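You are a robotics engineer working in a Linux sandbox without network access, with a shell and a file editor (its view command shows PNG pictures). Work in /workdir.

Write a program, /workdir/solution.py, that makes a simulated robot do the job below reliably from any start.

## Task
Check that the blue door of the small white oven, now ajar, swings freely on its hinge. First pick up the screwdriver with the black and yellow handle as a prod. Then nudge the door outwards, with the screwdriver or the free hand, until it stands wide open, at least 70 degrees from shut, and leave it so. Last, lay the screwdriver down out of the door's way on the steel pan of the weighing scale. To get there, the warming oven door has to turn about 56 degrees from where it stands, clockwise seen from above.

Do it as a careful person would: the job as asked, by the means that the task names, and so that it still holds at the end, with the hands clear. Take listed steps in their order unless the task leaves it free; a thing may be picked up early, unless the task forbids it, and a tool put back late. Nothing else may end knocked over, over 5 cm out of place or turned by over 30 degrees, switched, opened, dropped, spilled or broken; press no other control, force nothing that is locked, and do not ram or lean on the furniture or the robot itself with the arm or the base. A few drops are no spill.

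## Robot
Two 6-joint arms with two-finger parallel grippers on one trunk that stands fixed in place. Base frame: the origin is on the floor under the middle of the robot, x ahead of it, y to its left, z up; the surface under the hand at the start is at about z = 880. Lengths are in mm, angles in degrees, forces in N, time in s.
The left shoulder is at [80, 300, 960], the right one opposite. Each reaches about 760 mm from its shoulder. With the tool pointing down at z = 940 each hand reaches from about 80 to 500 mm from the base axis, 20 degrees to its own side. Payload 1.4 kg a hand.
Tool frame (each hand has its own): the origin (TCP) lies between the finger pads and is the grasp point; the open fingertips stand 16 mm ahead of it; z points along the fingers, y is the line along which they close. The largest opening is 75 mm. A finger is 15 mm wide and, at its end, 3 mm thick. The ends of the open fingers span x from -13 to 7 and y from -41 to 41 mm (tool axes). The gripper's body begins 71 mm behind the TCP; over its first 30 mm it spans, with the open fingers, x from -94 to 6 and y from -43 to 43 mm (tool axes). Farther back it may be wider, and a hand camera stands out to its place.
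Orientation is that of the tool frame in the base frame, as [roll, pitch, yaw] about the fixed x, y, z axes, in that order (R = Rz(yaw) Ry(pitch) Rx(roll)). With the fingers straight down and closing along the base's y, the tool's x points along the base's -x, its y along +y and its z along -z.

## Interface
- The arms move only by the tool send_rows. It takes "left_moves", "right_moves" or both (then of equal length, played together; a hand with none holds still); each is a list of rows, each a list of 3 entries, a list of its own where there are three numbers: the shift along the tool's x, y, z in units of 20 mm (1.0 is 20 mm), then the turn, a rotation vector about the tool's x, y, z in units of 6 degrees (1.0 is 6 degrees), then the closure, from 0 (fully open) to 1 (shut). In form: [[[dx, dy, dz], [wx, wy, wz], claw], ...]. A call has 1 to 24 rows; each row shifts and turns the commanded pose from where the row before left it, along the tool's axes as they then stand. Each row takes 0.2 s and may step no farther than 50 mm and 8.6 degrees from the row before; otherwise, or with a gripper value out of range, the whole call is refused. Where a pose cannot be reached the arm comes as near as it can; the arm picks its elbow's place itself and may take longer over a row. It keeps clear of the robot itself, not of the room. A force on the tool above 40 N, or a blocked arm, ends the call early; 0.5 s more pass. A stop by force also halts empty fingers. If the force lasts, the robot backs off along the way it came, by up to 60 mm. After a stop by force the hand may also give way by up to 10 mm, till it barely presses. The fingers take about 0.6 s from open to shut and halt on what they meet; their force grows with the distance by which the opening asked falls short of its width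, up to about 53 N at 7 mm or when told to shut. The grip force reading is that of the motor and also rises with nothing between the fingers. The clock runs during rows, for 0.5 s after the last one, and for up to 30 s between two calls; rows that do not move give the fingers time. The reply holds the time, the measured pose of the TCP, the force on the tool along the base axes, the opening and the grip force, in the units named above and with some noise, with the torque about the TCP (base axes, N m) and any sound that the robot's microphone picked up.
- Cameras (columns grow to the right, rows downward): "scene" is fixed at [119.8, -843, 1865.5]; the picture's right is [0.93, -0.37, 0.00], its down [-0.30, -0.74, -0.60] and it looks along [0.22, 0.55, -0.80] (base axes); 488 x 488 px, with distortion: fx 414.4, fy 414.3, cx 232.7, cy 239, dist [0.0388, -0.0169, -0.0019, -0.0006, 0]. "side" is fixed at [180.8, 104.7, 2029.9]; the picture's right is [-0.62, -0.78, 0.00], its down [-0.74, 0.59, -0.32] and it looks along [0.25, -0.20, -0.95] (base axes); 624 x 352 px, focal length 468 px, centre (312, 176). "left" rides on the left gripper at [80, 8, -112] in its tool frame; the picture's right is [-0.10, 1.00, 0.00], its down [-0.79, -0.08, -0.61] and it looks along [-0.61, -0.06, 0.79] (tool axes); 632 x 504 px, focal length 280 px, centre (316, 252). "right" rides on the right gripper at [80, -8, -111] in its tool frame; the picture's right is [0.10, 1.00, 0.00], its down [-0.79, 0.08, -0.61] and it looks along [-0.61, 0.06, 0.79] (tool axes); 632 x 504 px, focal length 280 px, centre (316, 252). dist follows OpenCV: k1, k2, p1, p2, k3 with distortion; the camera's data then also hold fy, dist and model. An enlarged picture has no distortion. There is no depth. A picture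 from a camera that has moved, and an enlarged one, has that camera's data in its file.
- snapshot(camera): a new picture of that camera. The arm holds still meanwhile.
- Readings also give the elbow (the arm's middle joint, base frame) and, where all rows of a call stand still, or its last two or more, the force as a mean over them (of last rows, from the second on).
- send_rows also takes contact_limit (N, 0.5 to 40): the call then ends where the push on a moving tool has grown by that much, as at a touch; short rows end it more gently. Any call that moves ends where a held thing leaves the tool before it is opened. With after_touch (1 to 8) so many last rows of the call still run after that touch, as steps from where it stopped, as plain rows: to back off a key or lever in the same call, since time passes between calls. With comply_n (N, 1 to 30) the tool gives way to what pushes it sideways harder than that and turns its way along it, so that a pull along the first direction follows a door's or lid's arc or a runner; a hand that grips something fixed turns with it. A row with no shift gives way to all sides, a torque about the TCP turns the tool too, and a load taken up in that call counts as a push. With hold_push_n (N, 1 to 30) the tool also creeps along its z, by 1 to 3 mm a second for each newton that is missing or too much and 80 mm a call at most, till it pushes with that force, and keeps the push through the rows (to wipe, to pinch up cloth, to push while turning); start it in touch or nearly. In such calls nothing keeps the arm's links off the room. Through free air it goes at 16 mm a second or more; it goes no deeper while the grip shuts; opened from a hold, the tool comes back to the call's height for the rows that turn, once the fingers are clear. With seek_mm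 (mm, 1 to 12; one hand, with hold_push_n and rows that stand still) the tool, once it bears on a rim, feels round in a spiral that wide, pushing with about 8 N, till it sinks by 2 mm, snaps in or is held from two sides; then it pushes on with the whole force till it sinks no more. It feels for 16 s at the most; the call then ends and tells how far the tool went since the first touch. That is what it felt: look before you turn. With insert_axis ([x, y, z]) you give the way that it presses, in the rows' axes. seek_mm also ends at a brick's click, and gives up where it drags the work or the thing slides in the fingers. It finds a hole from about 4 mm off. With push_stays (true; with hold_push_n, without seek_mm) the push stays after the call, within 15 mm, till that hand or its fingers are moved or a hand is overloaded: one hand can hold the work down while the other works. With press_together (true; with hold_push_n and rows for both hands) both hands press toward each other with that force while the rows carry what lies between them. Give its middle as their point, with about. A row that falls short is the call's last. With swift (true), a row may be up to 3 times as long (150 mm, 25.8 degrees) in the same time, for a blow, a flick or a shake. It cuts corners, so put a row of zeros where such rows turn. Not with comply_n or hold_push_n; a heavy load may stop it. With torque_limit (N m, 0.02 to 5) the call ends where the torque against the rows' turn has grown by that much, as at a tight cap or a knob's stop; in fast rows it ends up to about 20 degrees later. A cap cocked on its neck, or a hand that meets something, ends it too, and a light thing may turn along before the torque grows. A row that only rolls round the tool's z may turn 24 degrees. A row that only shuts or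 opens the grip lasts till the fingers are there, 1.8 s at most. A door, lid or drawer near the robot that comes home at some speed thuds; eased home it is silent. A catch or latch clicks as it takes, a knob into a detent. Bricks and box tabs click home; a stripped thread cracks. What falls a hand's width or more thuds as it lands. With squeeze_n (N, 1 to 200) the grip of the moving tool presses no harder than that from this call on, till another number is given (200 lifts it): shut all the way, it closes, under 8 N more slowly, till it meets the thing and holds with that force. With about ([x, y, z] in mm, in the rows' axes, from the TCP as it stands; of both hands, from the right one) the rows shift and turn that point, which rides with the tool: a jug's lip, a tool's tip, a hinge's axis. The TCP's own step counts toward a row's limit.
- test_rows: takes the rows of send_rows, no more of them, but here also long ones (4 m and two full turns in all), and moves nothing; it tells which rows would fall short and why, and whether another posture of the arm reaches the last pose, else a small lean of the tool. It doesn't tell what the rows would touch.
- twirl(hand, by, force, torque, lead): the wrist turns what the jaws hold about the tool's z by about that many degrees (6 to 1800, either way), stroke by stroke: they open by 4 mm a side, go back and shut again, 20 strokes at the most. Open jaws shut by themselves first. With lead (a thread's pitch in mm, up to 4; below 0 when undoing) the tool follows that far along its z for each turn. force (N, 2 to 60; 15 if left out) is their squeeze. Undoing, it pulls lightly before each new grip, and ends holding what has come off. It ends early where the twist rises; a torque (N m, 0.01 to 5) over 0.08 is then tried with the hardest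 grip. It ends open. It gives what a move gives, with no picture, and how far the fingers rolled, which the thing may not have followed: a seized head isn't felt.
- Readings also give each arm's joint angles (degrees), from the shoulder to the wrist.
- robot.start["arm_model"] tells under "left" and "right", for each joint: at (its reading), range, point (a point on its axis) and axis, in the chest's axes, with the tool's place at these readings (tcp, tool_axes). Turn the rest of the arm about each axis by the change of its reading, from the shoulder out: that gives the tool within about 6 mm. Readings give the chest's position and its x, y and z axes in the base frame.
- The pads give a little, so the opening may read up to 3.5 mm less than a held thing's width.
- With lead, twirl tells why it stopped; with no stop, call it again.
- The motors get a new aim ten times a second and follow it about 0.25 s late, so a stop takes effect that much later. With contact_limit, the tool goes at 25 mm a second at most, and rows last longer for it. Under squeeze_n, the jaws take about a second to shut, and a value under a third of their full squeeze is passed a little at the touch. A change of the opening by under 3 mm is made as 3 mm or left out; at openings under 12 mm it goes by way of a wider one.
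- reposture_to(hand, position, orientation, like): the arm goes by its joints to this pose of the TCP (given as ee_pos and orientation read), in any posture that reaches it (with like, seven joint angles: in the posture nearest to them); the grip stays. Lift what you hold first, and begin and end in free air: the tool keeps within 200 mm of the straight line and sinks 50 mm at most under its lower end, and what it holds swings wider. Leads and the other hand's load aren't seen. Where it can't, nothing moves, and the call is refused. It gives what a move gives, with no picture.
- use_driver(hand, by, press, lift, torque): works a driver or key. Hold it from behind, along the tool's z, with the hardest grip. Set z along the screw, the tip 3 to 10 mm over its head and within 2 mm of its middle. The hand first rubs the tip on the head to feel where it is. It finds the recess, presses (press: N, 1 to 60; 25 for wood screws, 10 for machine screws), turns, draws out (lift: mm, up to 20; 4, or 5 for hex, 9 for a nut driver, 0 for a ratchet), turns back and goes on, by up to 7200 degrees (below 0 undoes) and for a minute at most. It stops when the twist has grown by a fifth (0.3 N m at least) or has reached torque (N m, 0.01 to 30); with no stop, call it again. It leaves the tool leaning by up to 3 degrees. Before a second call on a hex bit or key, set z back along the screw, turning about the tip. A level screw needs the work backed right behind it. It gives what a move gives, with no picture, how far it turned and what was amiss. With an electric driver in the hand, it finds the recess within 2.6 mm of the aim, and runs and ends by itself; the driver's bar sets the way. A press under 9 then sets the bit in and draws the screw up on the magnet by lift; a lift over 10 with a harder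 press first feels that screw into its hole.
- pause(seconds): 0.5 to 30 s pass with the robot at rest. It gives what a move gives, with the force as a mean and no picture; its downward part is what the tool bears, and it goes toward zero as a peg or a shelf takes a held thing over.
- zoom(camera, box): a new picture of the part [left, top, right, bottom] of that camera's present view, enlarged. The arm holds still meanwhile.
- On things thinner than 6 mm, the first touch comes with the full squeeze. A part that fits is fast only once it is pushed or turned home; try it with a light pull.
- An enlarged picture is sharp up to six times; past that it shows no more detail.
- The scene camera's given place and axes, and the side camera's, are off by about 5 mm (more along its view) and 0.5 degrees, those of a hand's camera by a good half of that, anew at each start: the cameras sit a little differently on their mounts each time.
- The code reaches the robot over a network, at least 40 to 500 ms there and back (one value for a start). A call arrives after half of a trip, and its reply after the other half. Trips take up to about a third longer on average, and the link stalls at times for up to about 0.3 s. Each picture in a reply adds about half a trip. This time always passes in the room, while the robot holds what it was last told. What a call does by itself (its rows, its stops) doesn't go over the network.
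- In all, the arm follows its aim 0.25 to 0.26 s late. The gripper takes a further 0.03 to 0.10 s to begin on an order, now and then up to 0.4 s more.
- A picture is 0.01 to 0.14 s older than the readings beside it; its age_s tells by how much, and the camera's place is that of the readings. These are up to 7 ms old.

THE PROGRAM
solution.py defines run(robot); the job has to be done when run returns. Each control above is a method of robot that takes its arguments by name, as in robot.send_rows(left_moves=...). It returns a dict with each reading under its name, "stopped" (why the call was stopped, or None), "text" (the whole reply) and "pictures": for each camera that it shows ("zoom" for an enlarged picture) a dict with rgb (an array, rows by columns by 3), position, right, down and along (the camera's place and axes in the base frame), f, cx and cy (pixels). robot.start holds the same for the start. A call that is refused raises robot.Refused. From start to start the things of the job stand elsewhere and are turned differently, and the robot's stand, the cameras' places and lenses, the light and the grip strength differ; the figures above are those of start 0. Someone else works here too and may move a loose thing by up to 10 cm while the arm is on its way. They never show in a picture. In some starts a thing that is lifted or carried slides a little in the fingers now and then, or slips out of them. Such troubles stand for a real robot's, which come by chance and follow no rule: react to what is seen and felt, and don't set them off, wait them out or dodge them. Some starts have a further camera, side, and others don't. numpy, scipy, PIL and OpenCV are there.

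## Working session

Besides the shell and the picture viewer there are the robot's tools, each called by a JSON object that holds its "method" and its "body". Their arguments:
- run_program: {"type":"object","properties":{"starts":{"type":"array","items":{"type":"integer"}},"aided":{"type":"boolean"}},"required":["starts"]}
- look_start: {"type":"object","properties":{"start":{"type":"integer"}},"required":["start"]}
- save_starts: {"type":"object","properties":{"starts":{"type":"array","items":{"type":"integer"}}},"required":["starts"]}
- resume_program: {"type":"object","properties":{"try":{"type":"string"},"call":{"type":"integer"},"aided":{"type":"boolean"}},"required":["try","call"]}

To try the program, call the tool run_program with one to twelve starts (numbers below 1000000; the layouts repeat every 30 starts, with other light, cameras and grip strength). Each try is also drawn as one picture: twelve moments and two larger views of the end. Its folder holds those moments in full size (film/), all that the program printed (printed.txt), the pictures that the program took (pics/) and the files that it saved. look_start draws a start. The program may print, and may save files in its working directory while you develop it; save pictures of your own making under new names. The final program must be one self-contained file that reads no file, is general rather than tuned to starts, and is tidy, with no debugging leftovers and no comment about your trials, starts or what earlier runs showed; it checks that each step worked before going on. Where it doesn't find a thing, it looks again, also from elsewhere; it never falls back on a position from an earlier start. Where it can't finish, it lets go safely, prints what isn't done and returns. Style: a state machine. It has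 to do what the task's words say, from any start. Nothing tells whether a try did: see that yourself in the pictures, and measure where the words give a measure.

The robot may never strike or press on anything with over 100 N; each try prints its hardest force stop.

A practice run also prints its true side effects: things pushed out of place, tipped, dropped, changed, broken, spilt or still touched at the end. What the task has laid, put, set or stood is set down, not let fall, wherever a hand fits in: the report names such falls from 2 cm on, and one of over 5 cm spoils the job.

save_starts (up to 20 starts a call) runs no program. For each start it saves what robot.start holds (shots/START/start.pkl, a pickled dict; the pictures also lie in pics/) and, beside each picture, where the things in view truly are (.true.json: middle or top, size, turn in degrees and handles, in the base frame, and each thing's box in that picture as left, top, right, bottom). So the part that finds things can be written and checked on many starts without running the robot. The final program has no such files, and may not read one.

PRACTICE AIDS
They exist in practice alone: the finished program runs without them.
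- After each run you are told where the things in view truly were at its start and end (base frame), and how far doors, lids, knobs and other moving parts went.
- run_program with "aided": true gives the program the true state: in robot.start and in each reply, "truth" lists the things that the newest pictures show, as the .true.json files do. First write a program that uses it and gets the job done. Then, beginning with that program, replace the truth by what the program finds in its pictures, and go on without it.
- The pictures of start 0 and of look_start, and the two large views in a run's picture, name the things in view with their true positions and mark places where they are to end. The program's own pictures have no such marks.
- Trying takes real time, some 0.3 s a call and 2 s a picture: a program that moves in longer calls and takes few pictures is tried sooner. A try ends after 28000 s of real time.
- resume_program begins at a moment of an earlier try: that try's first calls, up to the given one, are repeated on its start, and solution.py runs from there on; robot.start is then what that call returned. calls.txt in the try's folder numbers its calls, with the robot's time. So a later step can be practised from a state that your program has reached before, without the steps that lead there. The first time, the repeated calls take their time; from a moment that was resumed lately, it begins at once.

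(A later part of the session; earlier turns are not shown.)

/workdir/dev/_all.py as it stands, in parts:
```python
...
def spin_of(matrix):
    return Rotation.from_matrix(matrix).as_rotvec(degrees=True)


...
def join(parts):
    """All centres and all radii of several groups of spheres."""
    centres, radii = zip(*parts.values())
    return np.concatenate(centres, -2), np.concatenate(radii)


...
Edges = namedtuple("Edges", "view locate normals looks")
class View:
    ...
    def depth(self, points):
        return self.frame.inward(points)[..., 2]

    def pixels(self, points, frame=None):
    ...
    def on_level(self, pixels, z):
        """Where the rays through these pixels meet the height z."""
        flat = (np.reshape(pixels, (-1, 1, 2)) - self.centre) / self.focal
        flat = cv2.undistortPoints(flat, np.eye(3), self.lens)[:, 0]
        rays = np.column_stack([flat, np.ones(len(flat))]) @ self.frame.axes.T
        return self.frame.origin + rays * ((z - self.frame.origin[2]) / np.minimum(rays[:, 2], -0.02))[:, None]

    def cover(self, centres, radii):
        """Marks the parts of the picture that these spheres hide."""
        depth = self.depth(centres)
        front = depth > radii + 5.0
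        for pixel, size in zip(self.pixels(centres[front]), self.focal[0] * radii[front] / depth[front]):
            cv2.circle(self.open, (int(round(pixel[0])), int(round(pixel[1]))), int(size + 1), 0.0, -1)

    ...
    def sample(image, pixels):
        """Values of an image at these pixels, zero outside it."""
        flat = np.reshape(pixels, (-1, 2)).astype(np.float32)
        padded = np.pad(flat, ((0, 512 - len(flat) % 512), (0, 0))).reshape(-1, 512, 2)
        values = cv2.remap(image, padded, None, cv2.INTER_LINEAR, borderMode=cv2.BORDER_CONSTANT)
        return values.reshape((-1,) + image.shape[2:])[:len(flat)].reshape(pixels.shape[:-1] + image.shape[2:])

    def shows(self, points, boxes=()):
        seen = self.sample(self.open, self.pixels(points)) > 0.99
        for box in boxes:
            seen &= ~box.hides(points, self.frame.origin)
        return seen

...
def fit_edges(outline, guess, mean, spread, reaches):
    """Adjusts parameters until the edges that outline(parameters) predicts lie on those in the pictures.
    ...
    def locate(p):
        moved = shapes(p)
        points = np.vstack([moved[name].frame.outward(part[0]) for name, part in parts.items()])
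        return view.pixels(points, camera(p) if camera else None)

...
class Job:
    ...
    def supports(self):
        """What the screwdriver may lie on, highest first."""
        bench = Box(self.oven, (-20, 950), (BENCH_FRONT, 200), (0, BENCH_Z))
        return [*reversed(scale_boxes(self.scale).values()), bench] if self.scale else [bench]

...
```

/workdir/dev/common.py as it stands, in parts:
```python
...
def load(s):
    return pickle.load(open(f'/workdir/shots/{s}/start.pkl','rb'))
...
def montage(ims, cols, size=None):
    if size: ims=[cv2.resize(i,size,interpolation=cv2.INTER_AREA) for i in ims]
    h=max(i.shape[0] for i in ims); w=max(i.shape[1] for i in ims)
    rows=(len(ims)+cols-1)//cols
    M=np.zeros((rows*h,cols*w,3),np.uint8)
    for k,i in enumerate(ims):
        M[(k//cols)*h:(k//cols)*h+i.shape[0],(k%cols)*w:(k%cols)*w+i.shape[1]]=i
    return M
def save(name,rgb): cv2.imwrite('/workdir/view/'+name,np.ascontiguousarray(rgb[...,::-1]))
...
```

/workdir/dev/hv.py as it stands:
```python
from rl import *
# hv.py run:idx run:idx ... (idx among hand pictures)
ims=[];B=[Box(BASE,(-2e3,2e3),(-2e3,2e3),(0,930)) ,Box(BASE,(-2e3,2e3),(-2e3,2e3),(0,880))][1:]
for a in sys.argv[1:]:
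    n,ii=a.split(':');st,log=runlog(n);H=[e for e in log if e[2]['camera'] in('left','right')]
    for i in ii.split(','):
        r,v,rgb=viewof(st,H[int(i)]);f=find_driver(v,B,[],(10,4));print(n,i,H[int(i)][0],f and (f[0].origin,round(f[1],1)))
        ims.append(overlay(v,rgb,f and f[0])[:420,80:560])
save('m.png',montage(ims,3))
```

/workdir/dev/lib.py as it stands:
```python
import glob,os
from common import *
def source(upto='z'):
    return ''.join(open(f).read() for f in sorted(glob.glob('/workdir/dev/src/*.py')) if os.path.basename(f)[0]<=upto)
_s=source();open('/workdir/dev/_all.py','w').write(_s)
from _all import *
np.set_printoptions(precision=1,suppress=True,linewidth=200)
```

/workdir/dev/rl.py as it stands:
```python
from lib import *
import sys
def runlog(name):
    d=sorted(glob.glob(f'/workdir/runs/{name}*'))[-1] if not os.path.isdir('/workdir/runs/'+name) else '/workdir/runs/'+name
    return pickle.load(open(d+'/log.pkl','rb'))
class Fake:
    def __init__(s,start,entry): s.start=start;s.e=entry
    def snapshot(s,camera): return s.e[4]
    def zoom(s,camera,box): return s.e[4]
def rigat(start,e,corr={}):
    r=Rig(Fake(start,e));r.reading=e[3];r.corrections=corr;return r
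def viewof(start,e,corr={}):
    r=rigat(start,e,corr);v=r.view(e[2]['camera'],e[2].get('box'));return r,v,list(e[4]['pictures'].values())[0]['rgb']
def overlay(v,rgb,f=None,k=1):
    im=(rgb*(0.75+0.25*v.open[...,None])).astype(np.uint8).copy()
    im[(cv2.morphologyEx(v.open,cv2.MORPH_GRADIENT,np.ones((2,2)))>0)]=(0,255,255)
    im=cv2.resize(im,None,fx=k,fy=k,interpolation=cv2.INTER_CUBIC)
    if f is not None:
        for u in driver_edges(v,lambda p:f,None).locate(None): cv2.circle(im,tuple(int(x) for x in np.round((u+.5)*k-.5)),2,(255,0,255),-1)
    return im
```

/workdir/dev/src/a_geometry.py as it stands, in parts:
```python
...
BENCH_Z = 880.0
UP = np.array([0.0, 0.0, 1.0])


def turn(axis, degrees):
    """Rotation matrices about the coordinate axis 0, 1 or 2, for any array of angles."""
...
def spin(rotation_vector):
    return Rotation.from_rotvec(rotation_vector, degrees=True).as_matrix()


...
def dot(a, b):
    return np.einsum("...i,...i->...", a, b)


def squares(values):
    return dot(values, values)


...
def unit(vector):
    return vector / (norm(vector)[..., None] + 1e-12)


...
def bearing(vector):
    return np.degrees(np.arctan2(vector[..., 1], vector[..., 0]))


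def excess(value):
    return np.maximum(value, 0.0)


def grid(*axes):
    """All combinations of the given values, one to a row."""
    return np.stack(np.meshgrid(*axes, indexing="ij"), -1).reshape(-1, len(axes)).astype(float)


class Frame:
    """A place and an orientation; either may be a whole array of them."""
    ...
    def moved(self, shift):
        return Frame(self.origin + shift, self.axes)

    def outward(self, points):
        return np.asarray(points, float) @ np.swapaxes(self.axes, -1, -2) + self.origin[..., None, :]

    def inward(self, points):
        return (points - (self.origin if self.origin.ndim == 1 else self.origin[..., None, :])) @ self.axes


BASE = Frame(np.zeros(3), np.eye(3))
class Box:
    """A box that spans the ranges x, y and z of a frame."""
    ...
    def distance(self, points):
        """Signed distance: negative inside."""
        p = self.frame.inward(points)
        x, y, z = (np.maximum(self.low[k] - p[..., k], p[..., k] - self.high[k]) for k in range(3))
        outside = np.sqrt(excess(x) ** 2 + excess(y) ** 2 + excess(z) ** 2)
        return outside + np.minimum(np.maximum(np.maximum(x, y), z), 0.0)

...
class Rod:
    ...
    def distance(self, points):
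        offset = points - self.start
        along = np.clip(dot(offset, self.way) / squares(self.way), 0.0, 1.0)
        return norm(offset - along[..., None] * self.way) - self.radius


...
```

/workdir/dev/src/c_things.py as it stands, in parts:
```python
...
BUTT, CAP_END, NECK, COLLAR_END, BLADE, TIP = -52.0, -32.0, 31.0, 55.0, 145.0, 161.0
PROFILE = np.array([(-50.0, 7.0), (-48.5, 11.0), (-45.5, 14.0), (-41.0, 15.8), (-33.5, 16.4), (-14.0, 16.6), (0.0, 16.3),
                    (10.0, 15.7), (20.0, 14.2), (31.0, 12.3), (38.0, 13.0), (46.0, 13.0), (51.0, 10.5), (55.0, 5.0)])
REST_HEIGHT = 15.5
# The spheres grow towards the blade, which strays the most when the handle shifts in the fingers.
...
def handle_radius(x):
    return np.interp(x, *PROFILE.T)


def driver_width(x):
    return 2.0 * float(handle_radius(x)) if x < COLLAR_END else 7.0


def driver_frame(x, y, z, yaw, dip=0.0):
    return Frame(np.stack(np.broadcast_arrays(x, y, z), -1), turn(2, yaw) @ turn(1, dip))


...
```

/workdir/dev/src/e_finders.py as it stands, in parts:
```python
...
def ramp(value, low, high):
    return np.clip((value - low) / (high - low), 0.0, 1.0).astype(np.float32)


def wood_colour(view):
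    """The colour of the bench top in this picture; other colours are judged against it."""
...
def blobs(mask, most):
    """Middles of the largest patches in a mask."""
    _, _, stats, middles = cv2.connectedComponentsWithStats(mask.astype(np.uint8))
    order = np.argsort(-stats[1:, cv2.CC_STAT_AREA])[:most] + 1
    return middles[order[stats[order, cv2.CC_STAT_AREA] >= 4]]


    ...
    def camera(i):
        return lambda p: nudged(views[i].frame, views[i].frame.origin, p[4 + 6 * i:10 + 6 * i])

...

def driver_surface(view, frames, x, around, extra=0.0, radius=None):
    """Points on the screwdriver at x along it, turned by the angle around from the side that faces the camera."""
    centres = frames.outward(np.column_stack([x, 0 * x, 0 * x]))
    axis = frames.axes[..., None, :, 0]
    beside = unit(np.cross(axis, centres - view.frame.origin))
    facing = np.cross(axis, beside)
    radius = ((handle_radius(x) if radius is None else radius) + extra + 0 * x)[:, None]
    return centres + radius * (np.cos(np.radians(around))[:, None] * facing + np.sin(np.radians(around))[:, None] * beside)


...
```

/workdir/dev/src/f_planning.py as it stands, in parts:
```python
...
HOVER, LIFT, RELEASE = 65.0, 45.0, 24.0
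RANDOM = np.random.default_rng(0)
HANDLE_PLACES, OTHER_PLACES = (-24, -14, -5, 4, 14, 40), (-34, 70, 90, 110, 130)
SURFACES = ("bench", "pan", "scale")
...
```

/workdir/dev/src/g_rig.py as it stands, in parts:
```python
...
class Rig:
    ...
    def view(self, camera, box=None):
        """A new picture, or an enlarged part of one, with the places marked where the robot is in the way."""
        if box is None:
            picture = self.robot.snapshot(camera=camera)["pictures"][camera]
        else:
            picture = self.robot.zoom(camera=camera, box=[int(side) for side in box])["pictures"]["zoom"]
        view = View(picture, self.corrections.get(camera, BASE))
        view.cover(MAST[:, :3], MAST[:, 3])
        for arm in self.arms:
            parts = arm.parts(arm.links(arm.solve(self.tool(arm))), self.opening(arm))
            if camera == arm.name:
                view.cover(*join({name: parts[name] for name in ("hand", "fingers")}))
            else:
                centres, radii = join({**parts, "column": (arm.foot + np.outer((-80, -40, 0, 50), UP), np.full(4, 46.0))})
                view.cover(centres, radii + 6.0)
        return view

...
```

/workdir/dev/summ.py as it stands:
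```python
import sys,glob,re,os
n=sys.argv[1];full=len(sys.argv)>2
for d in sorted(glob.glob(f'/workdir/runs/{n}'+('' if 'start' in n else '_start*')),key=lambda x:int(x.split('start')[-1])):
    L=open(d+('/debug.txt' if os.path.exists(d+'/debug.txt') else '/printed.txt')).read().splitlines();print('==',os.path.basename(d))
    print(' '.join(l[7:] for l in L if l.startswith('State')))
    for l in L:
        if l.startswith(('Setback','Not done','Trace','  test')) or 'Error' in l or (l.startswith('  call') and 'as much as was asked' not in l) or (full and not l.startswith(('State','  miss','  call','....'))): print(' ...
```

```bash
cd /workdir/dev && python3 summ.py 006 f | cut -c1-200 | head -150
```

```text
== 006_start0
survey assess choose reach aim choose reach aim recover withdraw survey assess choose reach aim recover withdraw survey assess choose reach aim recover withdraw survey assess choose reach aim recover 
      scale (array([ 261.6, -615.7,    0. ]), np.float64(-135.0981682217537))
      found [(array([ 491. , -364.3,  895.5]), 4.8), (array([ 489.7, -364.8,  895.5]), 4.8)]
      pick 1.2 right 62.81428571428572 [-5.  -1.1  8.6] [-1.  -0.   0.2] [-0.2  0.1 -1. ] False
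      hand found (array([ 572.6, -311.5,  894.7]), 3.2)
      seen (array([82.8, 53.4, -0.8]), array([ 0.4, -0.2,  0.1]))
      pick 4.3 right 48.81428571428572 [-5.  -2.5 10. ] [ 0.9  0.1 -0.5] [-0.5  0.2 -0.8] False
      hand found (array([ 575.9, -308.8,  894.5]), 3.3)
      seen (array([ 3.3,  2.7, -1. ]), array([ 2.1, -0.9, -0.8]))
      hand found None
      seen None
    Setback: the screwdriver is not under the hand
      door 29.942308968721917 30.01548578354528
      scale (array([ 261.7, -615.5,    0. ]), np.float64(-135.0711911523887))
      found [(array([ 570.8, -311.1,  895.5]), 4.7), (array([ 569.3, -310.2,  895.5]), 5.0)]
      pick 4.0 right 48.81428571428572 [-5.  -2.5 10. ] [ 0.9  0.1 -0.5] [-0.5  0.2 -0.8] False
      hand found (array([ 574.7, -311.5,  896.8]), 3.6)
      seen (array([ 5.3, -1.4,  1.3]), array([ 1.7, -0.8,  0.7]))
      hand found None
      seen None
    Setback: the screwdriver is not under the hand
      door 29.94009938077842 29.942308968721917
      scale (array([ 261.6, -615.6,    0. ]), np.float64(-135.08907881564883))
      found [(array([ 570.7, -311.2,  895.5]), 4.7), (array([ 569.4, -310.2,  895.5]), 5.0)]
      pick 4.0 right 48.81428571428572 [-5.  -2.5 10. ] [ 0.9  0.1 -0.5] [-0.5  0.2 -0.8] False
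      hand found (array([ 574.8, -311.1,  897.2]), 3.6)
      seen (array([ 5.4, -0.9,  1.7]), array([ 1.9, -0.9,  0.8]))
      hand found None
      seen None
    Setback: the screwdriver is not under the hand
      door 29.949250803307798 29.94009938077842
      scale (array([ 261.7, -615.6,    0. ]), np.float64(-135.07733465587862))
      found [(array([ 570.9, -311. ,  895.5]), 4.7), (array([ 569.3, -310.3,  895.5]), 5.0)]
      pick 4.0 right 48.81428571428572 [-5.  -2.5 10. ] [ 0.9  0.1 -0.5] [-0.5  0.2 -0.8] False
      hand found (array([ 574.5, -311.6,  897.4]), 3.6)
      seen (array([ 5.2, -1.3,  1.9]), array([ 1.8, -0.8,  0.7]))
      hand found None
      seen None
    Setback: the screwdriver is not under the hand
      door 29.941878935765498 29.949250803307798
      scale (array([ 261.7, -615.6,    0. ]), np.float64(-135.08871466443523))
      found [(array([ 570.8, -311.2,  895.5]), 4.7), (array([ 569.3, -310.3,  895.5]), 5.0)]
      pick 4.0 right 48.81428571428572 [-5.  -2.5 10. ] [ 0.9  0.1 -0.5] [-0.5  0.2 -0.8] False
      hand found (array([ 574.2, -311.8,  897.4]), 3.7)
      seen (array([ 4.9, -1.5,  1.9]), array([ 1.6, -0.7,  0.9]))
      hand found (array([ 572.7, -311.4,  896.2]), 3.2)
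      seen (array([-1.5,  0.4, -1.2]), array([-0.4,  0.2, -0. ]))
      grip 33.3 53.1 [2.6, -1.5, 3.0] [ 0.2 -0.9 -1.2]
      load fit [-12.   0.   0.   6.   0.] [-6.1 -1.2 -1.2  0.9  2.2] 0.6 45 1.5
      prod 10.5 [  2.   17.8 127.2 -82.5 132.7  39.6] [ 32.6  50.2  91.4 -75.9 153.4  42.4] [  21.7  291.4 1022.5   85.9  286.6  945.1]
      load fit [-4.  3.  0.  6.  0.] [ 2.9  1.4  3.3  4.6 -0.7] 0.29 41 1.24
      door 86.5161887562708 85.78008471611489
      scale (array([ 261.5, -615.5,    0. ]), np.float64(-135.0752236825147))
      load fit [0. 0. 0. 6. 0.] [ 4.5 -0.4  2.   3.4  0.2] 0.33 42 1.28
      door 86.50145747127841 86.5161887562708
      scale (array([ 261.5, -615.7,    0. ]), np.float64(-135.15353604804514))
      load fit [0. 0. 0. 6. 0.] [ 5.2 -1.6 -0.4  3.4 -0.9] 0.42 38 2.04
      touch True [-1.9 -1.4  8.7] [-1.7, 2.2, -0.1]
      touch False [-0.9 -3.1  7.3] [1.9, -0.6, 9.3]
      door 86.5149765210087 86.50145747127841
      scale (array([ 261.6, -615.6,    0. ]), np.float64(-135.1145852280127))
      found [(array([ 289.6, -629.1,  945.4]), 4.3), (array([ 290.4, -629.3,  945.5]), 4.1)]
    Done: the door stands 87 degrees from shut
    Done: the screwdriver lies on the pan
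== 006_start5
survey assess choose reach aim choose reach aim recover withdraw survey assess choose reach aim recover withdraw survey assess choose reach aim grasp recover withdraw survey assess choose reach aim ch
      scale (array([ 734.3, -262. ,    0. ]), np.float64(-89.85067228788242))
      found [(array([623.3, 155.1, 895.5]), 3.6), (array([622.5, 151.7, 895.5]), 4.4)]
      pick 11.2 left 23.0 [90.  -5.1  8.8] [ 0.9  0.2 -0.3] [-0.3  0.5 -0.8] True
      hand found (array([622.9, 145.9, 903.1]), 2.7)
      seen (array([ 0.4, -5.8,  7.6]), array([ 2. , -0.5, -3.9]))
      hand found (array([637.2, 165.2, 893.9]), 2.5)
      seen (array([14.3, 19.3, -9.2]), array([ 0.8, -0.3, -1.9]))
      pick 11.4 left 23.0 [110.   -5.1   8.8] [ 0.9  0.3 -0.4] [-0.5  0.4 -0.8] True
      hand found (array([626. , 148.3, 898.7]), 2.9)
      seen (array([-11.3, -16.9,   3.2]), array([ 0. , -0. , -0.9]))
      hand found None
      seen None
    Setback: the screwdriver is not under the hand
      door 30.10587036950923 30.095104372024686
      scale (array([ 734.2, -261.9,    0. ]), np.float64(-89.88674256066692))
      found [(array([622.9, 155.1, 895.6]), 3.5), (array([622.6, 151.8, 895.5]), 4.5)]
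      pick 11.2 left 23.0 [90.  -5.1  8.8] [ 0.9  0.2 -0.3] [-0.3  0.5 -0.8] True
      hand found None
      seen None
    Setback: the screwdriver is not under the hand
      door 30.124563494729827 30.10587036950923
      scale (array([ 734.2, -262. ,    0. ]), np.float64(-89.89868487349091))
      found [(array([622.7, 155.2, 895.6]), 3.5), (array([622.7, 152. , 895.5]), 4.5)]
      pick 11.2 left 23.0 [90.  -5.1  8.8] [ 0.9  0.2 -0.3] [-0.3  0.5 -0.8] True
      hand found (array([623.2, 145.7, 901.9]), 3.0)
      seen (array([ 0.6, -6.3,  6.4]), array([ 1.7, -0.5, -4. ]))
      hand found (array([621.7, 142.3, 902.9]), 3.2)
      seen (array([-1.6, -3.4,  1. ]), array([-0.1,  0. , -0.8]))
      grip 0.0 41.6 [-3.5, 0.4, 0.2] [ 0.4 -0.   2.7]
    Setback: the fingers have missed the screwdriver
      door 30.116594516540992 30.124563494729827
      scale (array([ 734.2, -261.9,    0. ]), np.float64(-89.88514907858921))
      found [(array([623.2, 155.1, 895.5]), 3.5), (array([622.5, 151.8, 895.5]), 4.5)]
      pick 11.2 left 23.0 [90.  -5.1  8.8] [ 0.9  0.2 -0.3] [-0.3  0.5 -0.8] True
      hand found (array([621.8, 144.6, 904.4]), 3.1)
      seen (array([-0.7, -7.2,  8.9]), array([ 1. , -0.3, -4.2]))
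      hand found (array([631.7, 158.7, 898.3]), 2.4)
      seen (array([10. , 14.1, -6.1]), array([ 1.6, -0.5,  2.3]))
      pick 11.2 left 23.0 [110.   -5.1   8.8] [ 0.9  0.2 -0.3] [-0.3  0.5 -0.8] True
      hand found (array([622.4, 142.1, 903. ]), 2.5)
      seen (array([ -9.4, -16.6,   7.5]), array([ 1.8, -0.5, -2.4]))
      hand found (array([624.2, 143.7, 901.9]), 3.4)
      seen (array([ 1.8,  1.6, -1.1]), array([ 1.7, -0.5,  0.9]))
      grip 4.7 55.2 [-2.6, 0.5, -0.1] [-1.  -1.1 -1.3]
      call 71 stopped stopped in row 6 (left hand): the held thing left the tool; the commanded pose is now the measured one | ["left joints allow a turn about the tool's z of: [30.0, -10.0]", 'stoppe
    Setback: stopped in row 6 (left hand): the held thing left the tool; the commanded pose is now the measured one
      door 30.10892999534311 30.116594516540992
      scale (array([ 734.2, -261.9,    0. ]), np.float64(-89.88868256425717))
      found [(array([616.4, 158.1, 895.5]), 3.5), (array([616.1, 155.1, 895.5]), 4.5)]
      pick 11.2 left 23.0 [90.  -5.1  8.8] [ 0.9  0.2 -0.3] [-0.3  0.5 -0.8] True
      hand found (array([564.6, 100.7, 900.4]), 3.1)
      seen (array([-51.6, -54.3,   4.9]), array([ 1.3, -0.3, -6.3]))
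      pick 7.0 left 49.2 [-14.4  -2.    8.4] [ 0.7  0.  -0.7] [-0.7  0.3 -0.6] True
      hand found None
      seen None
    Setback: the screwdriver is not under the hand
      door 30.123874818266 30.10892999534311
      scale (array([ 734.2, -261.9,    0. ]), np.float64(-89.89735848786025))
      found [(array([562.6, 104.4, 895.6]), 4.9), (array([563. , 103.2, 895.5]), 4.6)]
      pick 2.2 right 62.81428571428572 [-5.  -0.8  6.2] [ 0.6  0.1 -0.8] [-0.8  0.1 -0.6] True
      hand found None
      seen None
    Setback: the screwdriver is not under the hand
      door 30.098122346384073 30.123874818266
      scale (array([ 734.2, -261.9,    0. ]), np.float64(-89.90437028051484))
      found [(array([562.8, 104.7, 895.6]), 4.9), (array([563. , 103. , 895.5]), 4.6)]
      pick 2.2 right 62.81428571428572 [-5.  -0.8  6.2] [ 0.6  0.1 -0.8] [-0.8  0.1 -0.6] True
      hand found None
      seen None
    Setback: the screwdriver is not under the hand
      door 30.132358199627568 30.098122346384073
      scale (array([ 734.2, -262. ,    0. ]), np.float64(-89.89716897814694))
      found [(array([562.8, 104.5, 895.6]), 4.9), (array([563. , 103. , 895.5]), 4.6)]
      pick 2.2 right 62.81428571428572 [-5.  -0.8  6.2] [ 0.6  0.1 -0.8] [-0.8  0.1 -0.6] True
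      hand found None
      seen None
    Setback: the screwdriver is not under the hand
      door 30.107997922861678 30.132358199627568
      scale (array([ 734.2, -262. ,    0. ]), np.float64(-89.89281489492173))
      found [(array([562.6, 104.2, 895.6]), 4.8), (array([563. , 103. , 895.5]), 4.5)]
      pick 2.2 right 62.81428571428572 [-5.  -0.8  6.2] [ 0.6  0.1 -0.8] [-0.8  0.1 -0.6] True
      hand found None
      seen None
```

View /workdir/runs/006_start5/film.png

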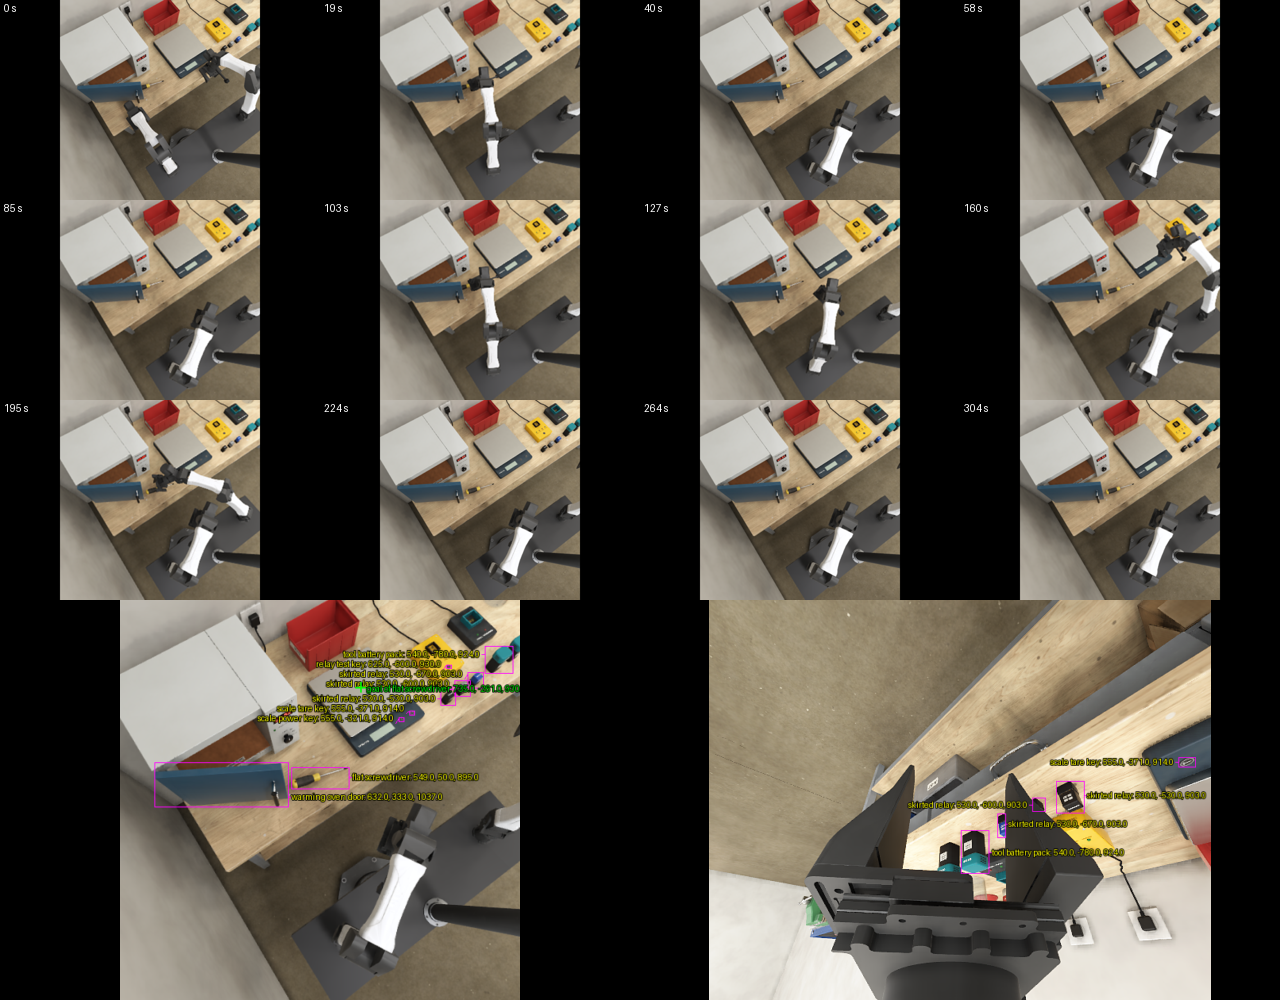

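```bash
cd /workdir/dev && python3 hv.py 006_start0:0,1,2 006_start5:0,1,3,4,13,14 && python3 - <<'E'
from rl import *
for n in ('006_start0','006_start5','006_start12','006_start22'):
    st,log=runlog(n);print(n,len([e for e in log if e[2]['camera'] in('left','right')]))
E
```

```text
006_start0 0 6 (array([ 572.6, -311.5,  894.7]), 3.2)
006_start0 1 11 (array([ 575.9, -308.8,  894.5]), 3.3)
006_start0 2 13 None
006_start5 0 11 (array([622.9, 145.9, 903.1]), 2.7)
006_start5 1 13 (array([637.2, 165.2, 893.9]), 2.5)
006_start5 3 22 None
006_start5 4 32 None
006_start5 13 93 None
006_start5 14 103 None
006_start0 15
006_start5 21
006_start12 7
006_start22 8
```

View /workdir/view/m.png

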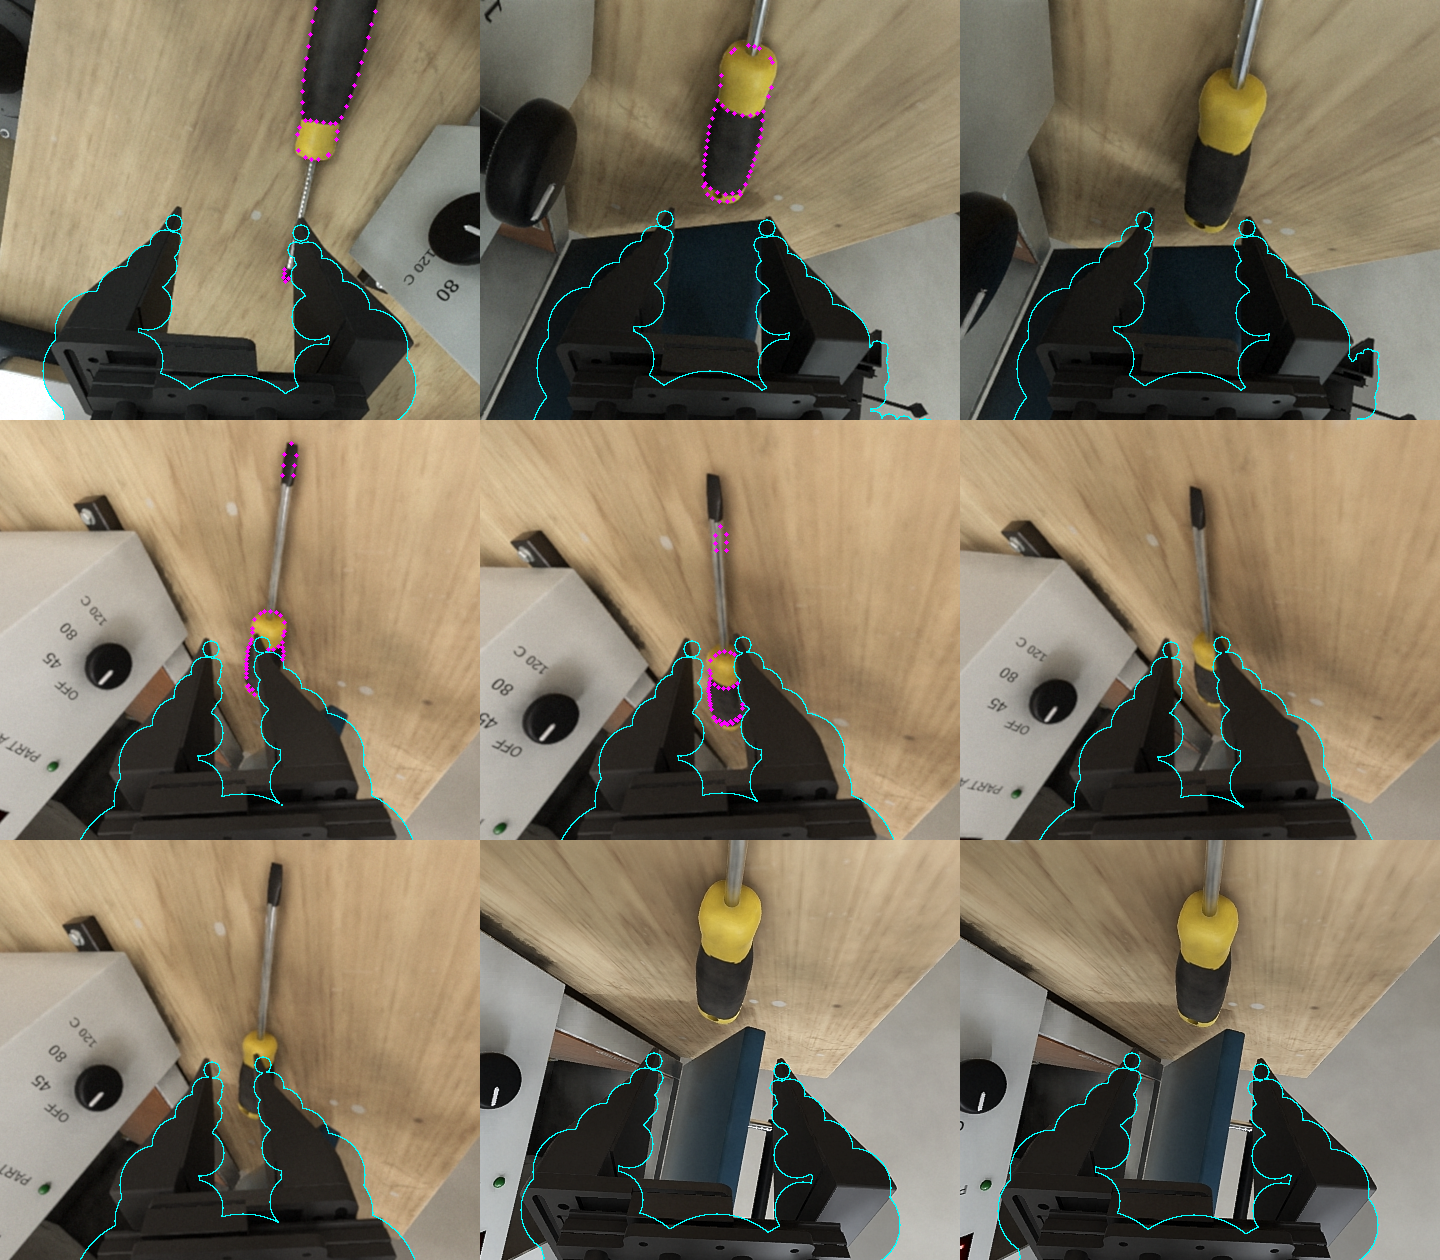

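```bash
cd /workdir/dev && cp -r src src_v1 && python3 - <<'E'
import re
p='src/e_finders.py';s=open(p).read()
i=s.index('def driver_surface(')
new='''def facing(view, frames):
    """Poses of the screwdriver, each rolled so that its z axis is on the camera's side."""
    eye = frames.inward(view.frame.origin).reshape(frames.origin.shape)
    return frames @ Frame(np.zeros(3), turn(0, -bearing(eye[..., :0:-1])))


def squareness(view, frames, points, normals):
    """The cosine between each normal and the way to the camera; negative on the far side."""
    return dot(unit(frames.inward(view.frame.origin) - points), normals)


def driver_colours(view):
    """How yellow and how black each pixel is."""
    colour = view.colour - wood_colour(view)
    yellow = ramp(colour[..., 0], 0.12, 0.28) * ramp(colour[..., 1], -1.3, -0.9) * ramp(-colour[..., 2], -0.3, -0.15)
    return yellow, ramp(-colour[..., 1], 0.2, 0.5) * (1 - yellow)


def driver_scores(view, frames, colours, blocks=()):
    """How well each pose of the screwdriver agrees with what the picture shows of it, up to about 1.3."""
    yellow, black = colours
    frames = facing(view, frames)

    def read(image, local):
        points = frames.outward(local)
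        return view.sample(image, view.pixels(points)), view.shows(points, blocks)

    agreement, evidence = 0.0, 0.3
    for image, places in ((yellow, (-48, -43, -37)), (black, (-26, -13, 0, 13, 25)), (yellow, (36, 44, 52))):
        points, normals = handle_skin(*grid(places, (-45, 0, 45)).T)
        likeness, seen = read(image, points)
        weight = seen * np.clip(2.0 * squareness(view, frames, points, normals) - 0.1, 0.0, 1.0)
        agreement, evidence = agreement + (weight * (2 * likeness - 1)).mean(-1), evidence + weight.mean(-1)
    points, normals = handle_skin(*grid((-38, -20, 0, 20, 42), (-90, 90)).T)
    spill = np.prod(read(yellow + 0.4 * black, points + 5.0 * normals), 0).mean(-1)
    (left, left_seen), (on, _), (right, right_seen) = (
        read(view.colour, grid(np.arange(COLLAR_END + 12, TIP, 9.0), [y], [0.0])) for y in (-8.0, 0.0, 8.0))
    ridge = np.sqrt(excess((on - left) * (on - right))) @ [1.0, 0.5, 0.0]
    shaft = (ramp(ridge, 0.02, 0.12) * left_seen * right_seen).mean(-1)
    return agreement / evidence - 0.5 * spill + 0.35 * shaft


def driver_edges(view, frame_of, params, blocks=()):
    """Edges of the screwdriver: the handle's outline, its two colour borders, the shaft and the dark blade."""
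    frame = facing(view, frame_of(params))
    yellow_look, black_look, steel_look = (0.7, 0.0, 0.0), (-0.3, -0.5, 0.0), (-0.5, -0.3, 0.0)
    parts = []

    places = np.r_[BUTT + 0.5, BUTT + 1.5, -49:-44, -42:46:5, 46:COLLAR_END]
    points, normals = handle_skin(*grid(places, range(-175, 176, 10)).T)
    front = (squareness(view, frame, points, normals) > 0).astype(np.uint8).reshape(len(places), -1)
    rim = (front > cv2.erode(front, cv2.getStructuringElement(cv2.MORPH_CROSS, (3, 3)))).ravel()
    grip = (points[:, 0] > CAP_END) & (points[:, 0] < NECK)
    parts += [(points[rim & where], normals[rim & where], look) for where, look in ((grip, black_look), (~grip, yellow_look))]

    for border, way in ((CAP_END, 1.0), (NECK, -1.0)):
        points, normals = handle_skin(*grid([border], range(-50, 51, 20)).T)
        points = points[squareness(view, frame, points, normals) > 0.15]
        parts.append((points, np.tile((way, 0.0, 0.0), (len(points), 1)), (0.7, 0.3, 0.0)))

    for places, look in ((np.arange(COLLAR_END + 10, BLADE - 5, 12), steel_look), (BLADE + np.array([4, 8, 12]), black_look)):
        points = grid(places, (-SHAFT_RADIUS, SHAFT_RADIUS), [0.0])
        parts.append((points, np.sign(points) * (0, 1, 0), look))
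    parts.append((grid([TIP], (-1, 0, 1), [0.0]), np.tile((1.0, 0.0, 0.0), (3, 1)), black_look))

    points, outside = (frame.outward(np.vstack([part[0] + step * part[1] for part in parts])) for step in (0.0, 1.0))
    looks = np.vstack([np.tile(part[2], (len(part[0]), 1)) for part in parts])
    seen = view.shows(points, blocks)
    local = frame_of(params).inward(points[seen])
    return Edges(view, lambda p: view.pixels(frame_of(p).outward(local)),
                 unit(view.pixels(outside[seen]) - view.pixels(points[seen])), looks[seen])


def fit_driver(view, frame_of, guess, mean, spread, blocks=()):
    """Fits the screwdriver's pose frame_of(parameters) to one picture."""
    size = view.focal[0] / max(view.depth(frame_of(guess).origin), 60.0)
    reaches = [int(max(2, round(mm * size))) for mm in (6, 4, 3, 2)]
    return fit_edges(lambda p: [driver_edges(view, frame_of, p, blocks)], guess, mean, spread, reaches)


def climb(scores, start, steps):
    """Searches for the parameters with the best score, by random mixes of the steps that shrink round by round."""
    best = np.asarray(start, float)
    for size in (1.0, 0.7, 0.5, 0.3):
        trials = best + size * np.vstack([np.zeros(len(steps)), RANDOM.normal(size=(250, len(steps)))]) @ steps
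        best = trials[np.argmax(scores(trials))]
    return best


def find_driver(view, supports, blocks, doubt):
    """The screwdriver lying on one of the supports (highest first), and how sure that is; None if it does not show.

    doubt gives how far (mm) its height and how far (degrees) its slope may be off in this camera.
    """
    colours = driver_colours(view)

    def frame_of(p):
        return driver_frame(*np.moveaxis(p, -1, 0))

    def scores(poses):
        return driver_scores(view, frame_of(poses), colours, blocks)

    guesses = []
    for middle in blobs(colours[0] * view.open > 0.6, 14):
        for level, support in enumerate(supports):
            height = support.high[2] + REST_HEIGHT
            for offset in (-40.0, 43.0):
                z, yaw = grid(height + 8.0 * np.arange(-(doubt[0] // 5), doubt[0] // 5 + 1), range(0, 360, 6)).T
                places = view.on_level(middle, z + 5.0) - offset * turn(2, yaw)[..., 0] - 5.0 * UP
                rests = support.distance(places * [1, 1, 0] + support.high[2] * UP) < 10.0
                for higher in supports[:level]:
                    rests &= higher.distance(places * [1, 1, 0] + higher.high[2] * UP) > 0.0
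                if rests.any():
                    poses = np.column_stack([places, yaw, 0 * yaw])[rests]
                    rating = scores(poses)
                    guesses.append((rating.max(), poses[np.argmax(rating)], height))
    results = []
    for _, pose, height in sorted((guess for guess in guesses if guess[0] > -0.1), key=lambda guess: -guess[0])[:5]:
        steps = np.diag([4.0, 4.0, 0.0, 3.0, doubt[1]])
        steps[2, :3] = doubt[0] * unit(pose[:3] - view.frame.origin)
        pose = climb(scores, pose, steps)
        mean = np.r_[pose[:2], height, pose[3], 0.0]
        pose, share, count = fit_driver(view, frame_of, pose, mean, (20.0, 20.0, doubt[0], 8.0, doubt[1]), blocks)
        score = scores(pose) + share
        LOG.append((pose, float(scores(pose)), share, count))  # DEBUG
        if score > 1.0 and count >= 20:
            results.append((frame_of(pose), float(score)))
    return max(results, key=lambda item: item[1], default=None)


def find_load(view, tool, load):
    """Where the screwdriver sits in the hand, starting from where it is thought to be; None if it does not show."""
    axis = load.axes[:, 0]
    across = np.cross(axis, (0.0, 1.0, 0.0))
    colours = driver_colours(view)

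    def in_hand(p):
        slide, sink, tilt, skew = np.moveaxis(p, -1, 0)[:4, ..., None]
        return Frame(slide * axis + sink * across, spin(skew * across) @ turn(1, tilt[..., 0])) @ load

    def seen(p):
        return tool @ in_hand(p).moved(p[..., 4:] * (0.0, 1.0, 0.0))

    def scores(poses):
        return driver_scores(view, seen(poses), colours) - squares(poses / (55.0, 22.0, 60.0, 50.0, 12.0))

    poses = grid(range(-24, 25, 6), range(-8, 9, 4), range(-30, 31, 6), range(-12, 13, 6), [0])
    best = climb(scores, poses[np.argmax(scores(poses))], np.diag([4.0, 3.0, 4.0, 4.0, 2.5]))
    p, share, count = fit_driver(view, seen, best, best, (5.0, 4.0, 5.0, 4.0, 2.0))
    print("  load fit", best, p, round(float(share), 2), count, round(float(scores(p)), 2))  # DEBUG
    return in_hand(p) if share + scores(p) > 0.8 and count >= 12 else None


LOG = []  # DEBUG
'''
open(p,'w').write(s[:i]+new)
p='src/c_things.py';s=open(p).read()
s=s.replace('''PROFILE = np.array([(-50.0, 7.0), (-48.5, 11.0)''','''PROFILE = np.array([(BUTT, 0.0), (-50.0, 7.0), (-48.5, 11.0)''')
s=s.replace('REST_HEIGHT = 15.5','REST_HEIGHT, SHAFT_RADIUS = 15.5, 3.0')
s=s.replace('''def driver_width(x):
    return 2.0 * float(handle_radius(x)) if x < COLLAR_END else 7.0
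''','''def handle_skin(x, around):
    """Points on the handle at x along it and at this angle from its z axis, with their normals."""
    radial = turn(0, around)[..., 2]
    along = np.array([1.0, 0.0, 0.0])
    slope = (handle_radius(x + 0.5) - handle_radius(x - 0.5))[:, None]
    return x[:, None] * along + handle_radius(x)[:, None] * radial, unit(radial - slope * along)


def driver_width(x):
    return 2.0 * float(handle_radius(x) if x < COLLAR_END else SHAFT_RADIUS)
''')
open(p,'w').write(s)
p='src/f_planning.py';s=open(p).read();s=s.replace('RANDOM = np.random.default_rng(0)\n','');open(p,'w').write(s)
p='src/a_geometry.py';s=open(p).read();s=s.replace('UP = np.array([0.0, 0.0, 1.0])\n','UP = np.array([0.0, 0.0, 1.0])\nRANDOM = np.random.default_rng(0)\n');open(p,'w').write(s)
p='src/g_rig.py';s=open(p).read();s=s.replace('''                view.cover(*join({name: parts[name] for name in ("hand", "fingers")}))''','''                centres, radii = join({name: parts[name] for name in ("hand", "fingers")})
                view.cover(centres, radii + 1.5)''');open(p,'w').write(s)
E
cat > hv.py <<'E'
from rl import *
import time,_all
# hv.py run:idx run:idx ... (idx among hand pictures)
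ims=[];B=[Box(BASE,(-2e3,2e3),(-2e3,2e3),(0,880))]
for a in sys.argv[1:]:
    n,ii=a.split(':');st,log=runlog(n);H=[e for e in log if e[2]['camera'] in('left','right')]
    for i in (ii.split(',') if ii else range(len(H))):
        _all.LOG.clear();t=time.time()
        r,v,rgb=viewof(st,H[int(i)]);f=find_driver(v,B,[],(10,4));print(n,i,H[int(i)][0],f and (f[0].origin,round(f[1],2)),'%.1fs'%(time.time()-t),' '.join('[%.2f %.2f %d]'%l[1:] for l in _all.LOG))
        ims.append(overlay(v,rgb,f and f[0])[:420,80:560])
save('m.png',montage(ims,3 if len(ims)<10 else 5))
E
python3 hv.py 006_start0:0,1,2 006_start5:0,1,3,4,13,14
```

```text
006_start0 0 6 (array([ 572.2, -313.6,  893.8]), 1.67) 0.1s [0.92 0.76 70] [0.66 0.32 56]
006_start0 1 11 (array([ 575. , -310.6,  894.6]), 1.45) 0.1s [0.76 0.69 84] [0.46 0.27 115] [0.60 0.36 115] [0.76 0.69 84]
006_start0 2 13 (array([ 573.7, -306.6,  894. ]), 1.37) 0.1s [0.74 0.61 88] [0.33 0.26 115] [0.74 0.62 88] [0.54 0.28 117]
006_start5 0 11 (array([623.6, 146.5, 902.5]), 1.61) 0.1s [0.97 0.64 78] [0.51 0.46 39] [-0.22 0.15 91] [0.97 0.64 78]
006_start5 1 13 (array([619.9, 140.1, 904.1]), 1.56) 0.1s [1.08 0.48 73] [0.54 0.52 29] [0.57 0.26 54] [0.07 0.06 99]
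006_start5 3 22 (array([635.9, 157.4, 892.5]), 1.35) 0.2s [0.96 0.39 71] [0.42 0.38 29] [0.04 0.37 54] [0.35 0.19 63] [0.14 0.12 64]
006_start5 4 32 (array([623.7, 146.6, 902.3]), 1.66) 0.1s [1.02 0.64 84] [0.56 0.39 41] [0.37 0.09 80] [1.02 0.64 85]
006_start5 13 93 (array([565.6, 106.6, 898.2]), 1.44) 0.1s [0.83 0.61 90] [0.67 0.27 111] [0.82 0.56 90] [0.05 0.09 109]
006_start5 14 103 (array([564.5, 102.6, 899.9]), 1.46) 0.1s [0.85 0.61 92] [0.47 0.25 111] [0.85 0.60 92] [0.20 0.07 107]
```

View /workdir/view/m.png

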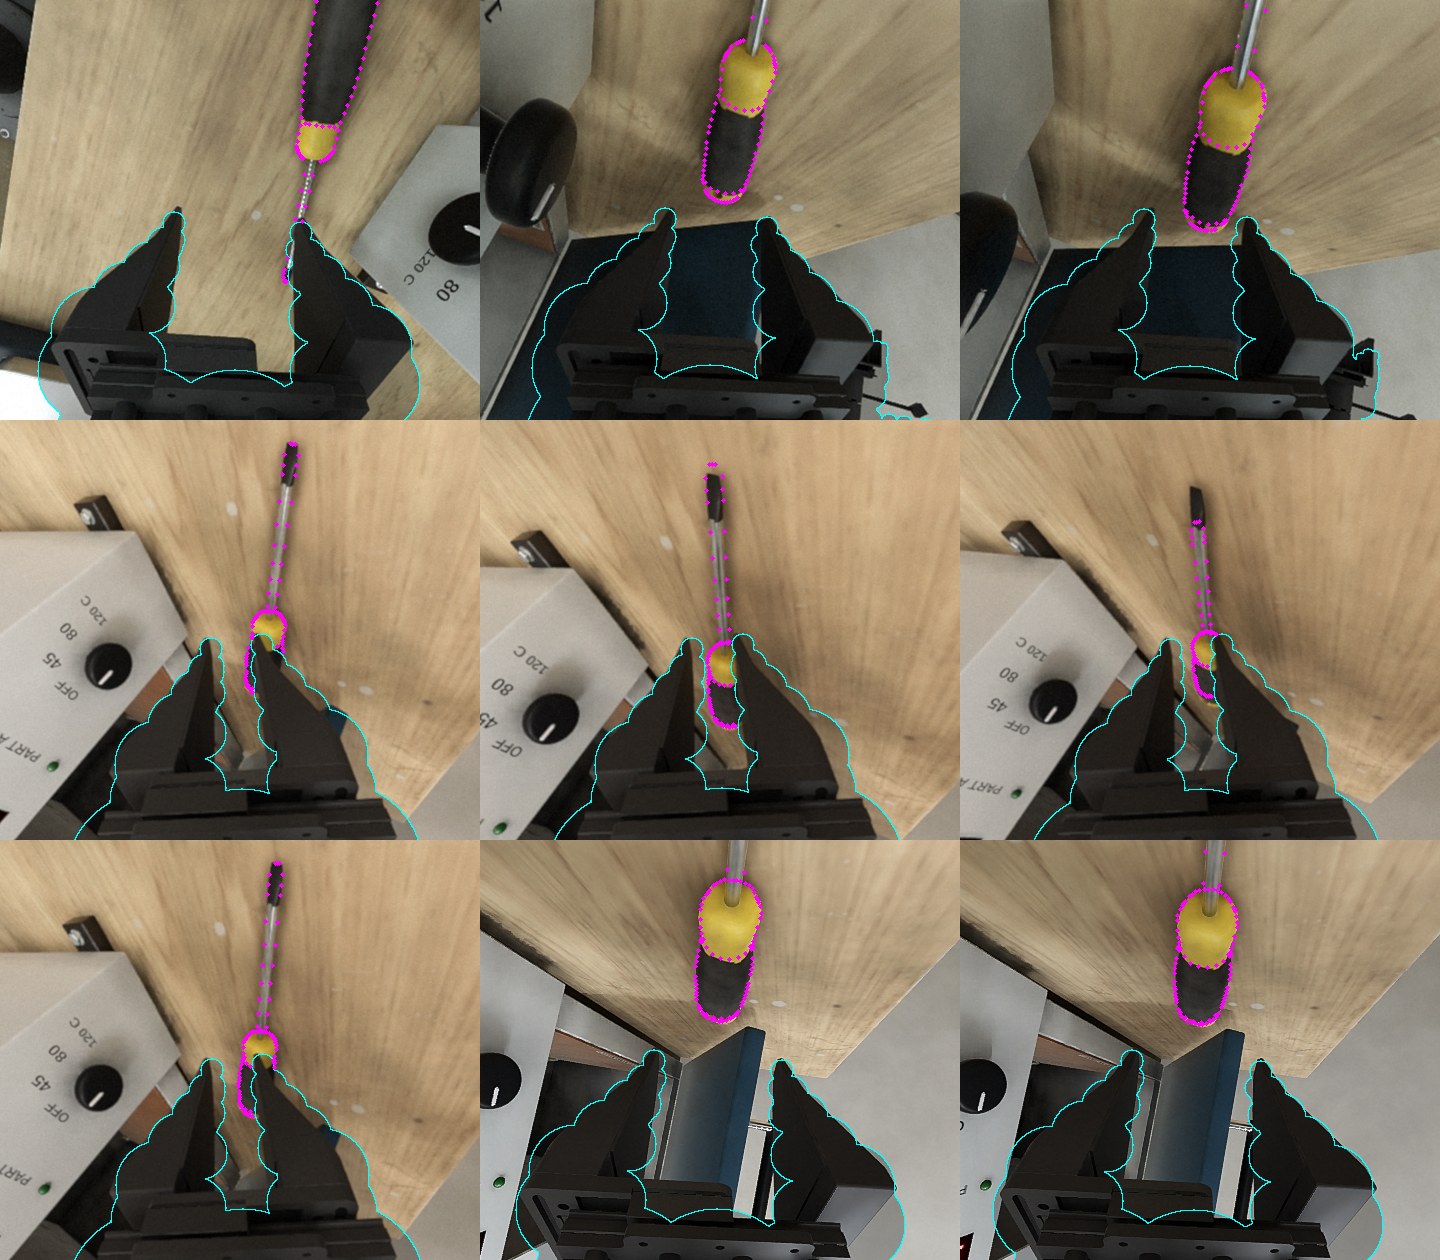

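```bash
cd /workdir/dev && cat > t_crop.py <<'E'
from rl import *
import _all
ims=[];B=[Box(BASE,(-2e3,2e3),(-2e3,2e3),(0,880))]
for a in sys.argv[1:]:
    n,ii=a.split(':');st,log=runlog(n);H=[e for e in log if e[2]['camera'] in('left','right')]
    for i in ii.split(','):
        r,v,rgb=viewof(st,H[int(i)]);f=find_driver(v,B,[],(10,4))
        if not f: print('none',n,i);continue
        k=4;im=cv2.resize(rgb,None,fx=k,fy=k,interpolation=cv2.INTER_CUBIC)
        for u in driver_edges(v,lambda p:f[0],None).locate(None): cv2.circle(im,tuple(int(x) for x in np.round((u+.5)*k-.5)),2,(255,0,255),-1)
        c=(v.pixels(f[0].outward([[10,0,0]]))[0]*k).astype(int);x0=int(np.clip(c[0]-190,0,im.shape[1]-380));y0=int(np.clip(c[1]-450,0,im.shape[0]-900))
        ims.append(im[y0:y0+900,x0:x0+380]);print(n,i,f[0].origin,round(f[1],2),spin_of(f[0].axes))
save('m.png',montage(ims,4))
E
python3 t_crop.py 006_start12:0,1 006_start22:0 006_start5:13
```

```text
006_start12 0 [ 543.6 -298.8  890.1] 1.59 [   0.5    0.4 -110.1]
006_start12 1 [ 533.5 -311.6  877.2] 1.72 [  -2.    -1.5 -109. ]
006_start22 0 [ 533.2 -420.3  894. ] 1.56 [ 0.  -0.  30.1]
006_start5 13 [565.6 106.5 898.3] 1.43 [   4.2    3.2 -104.4]
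```

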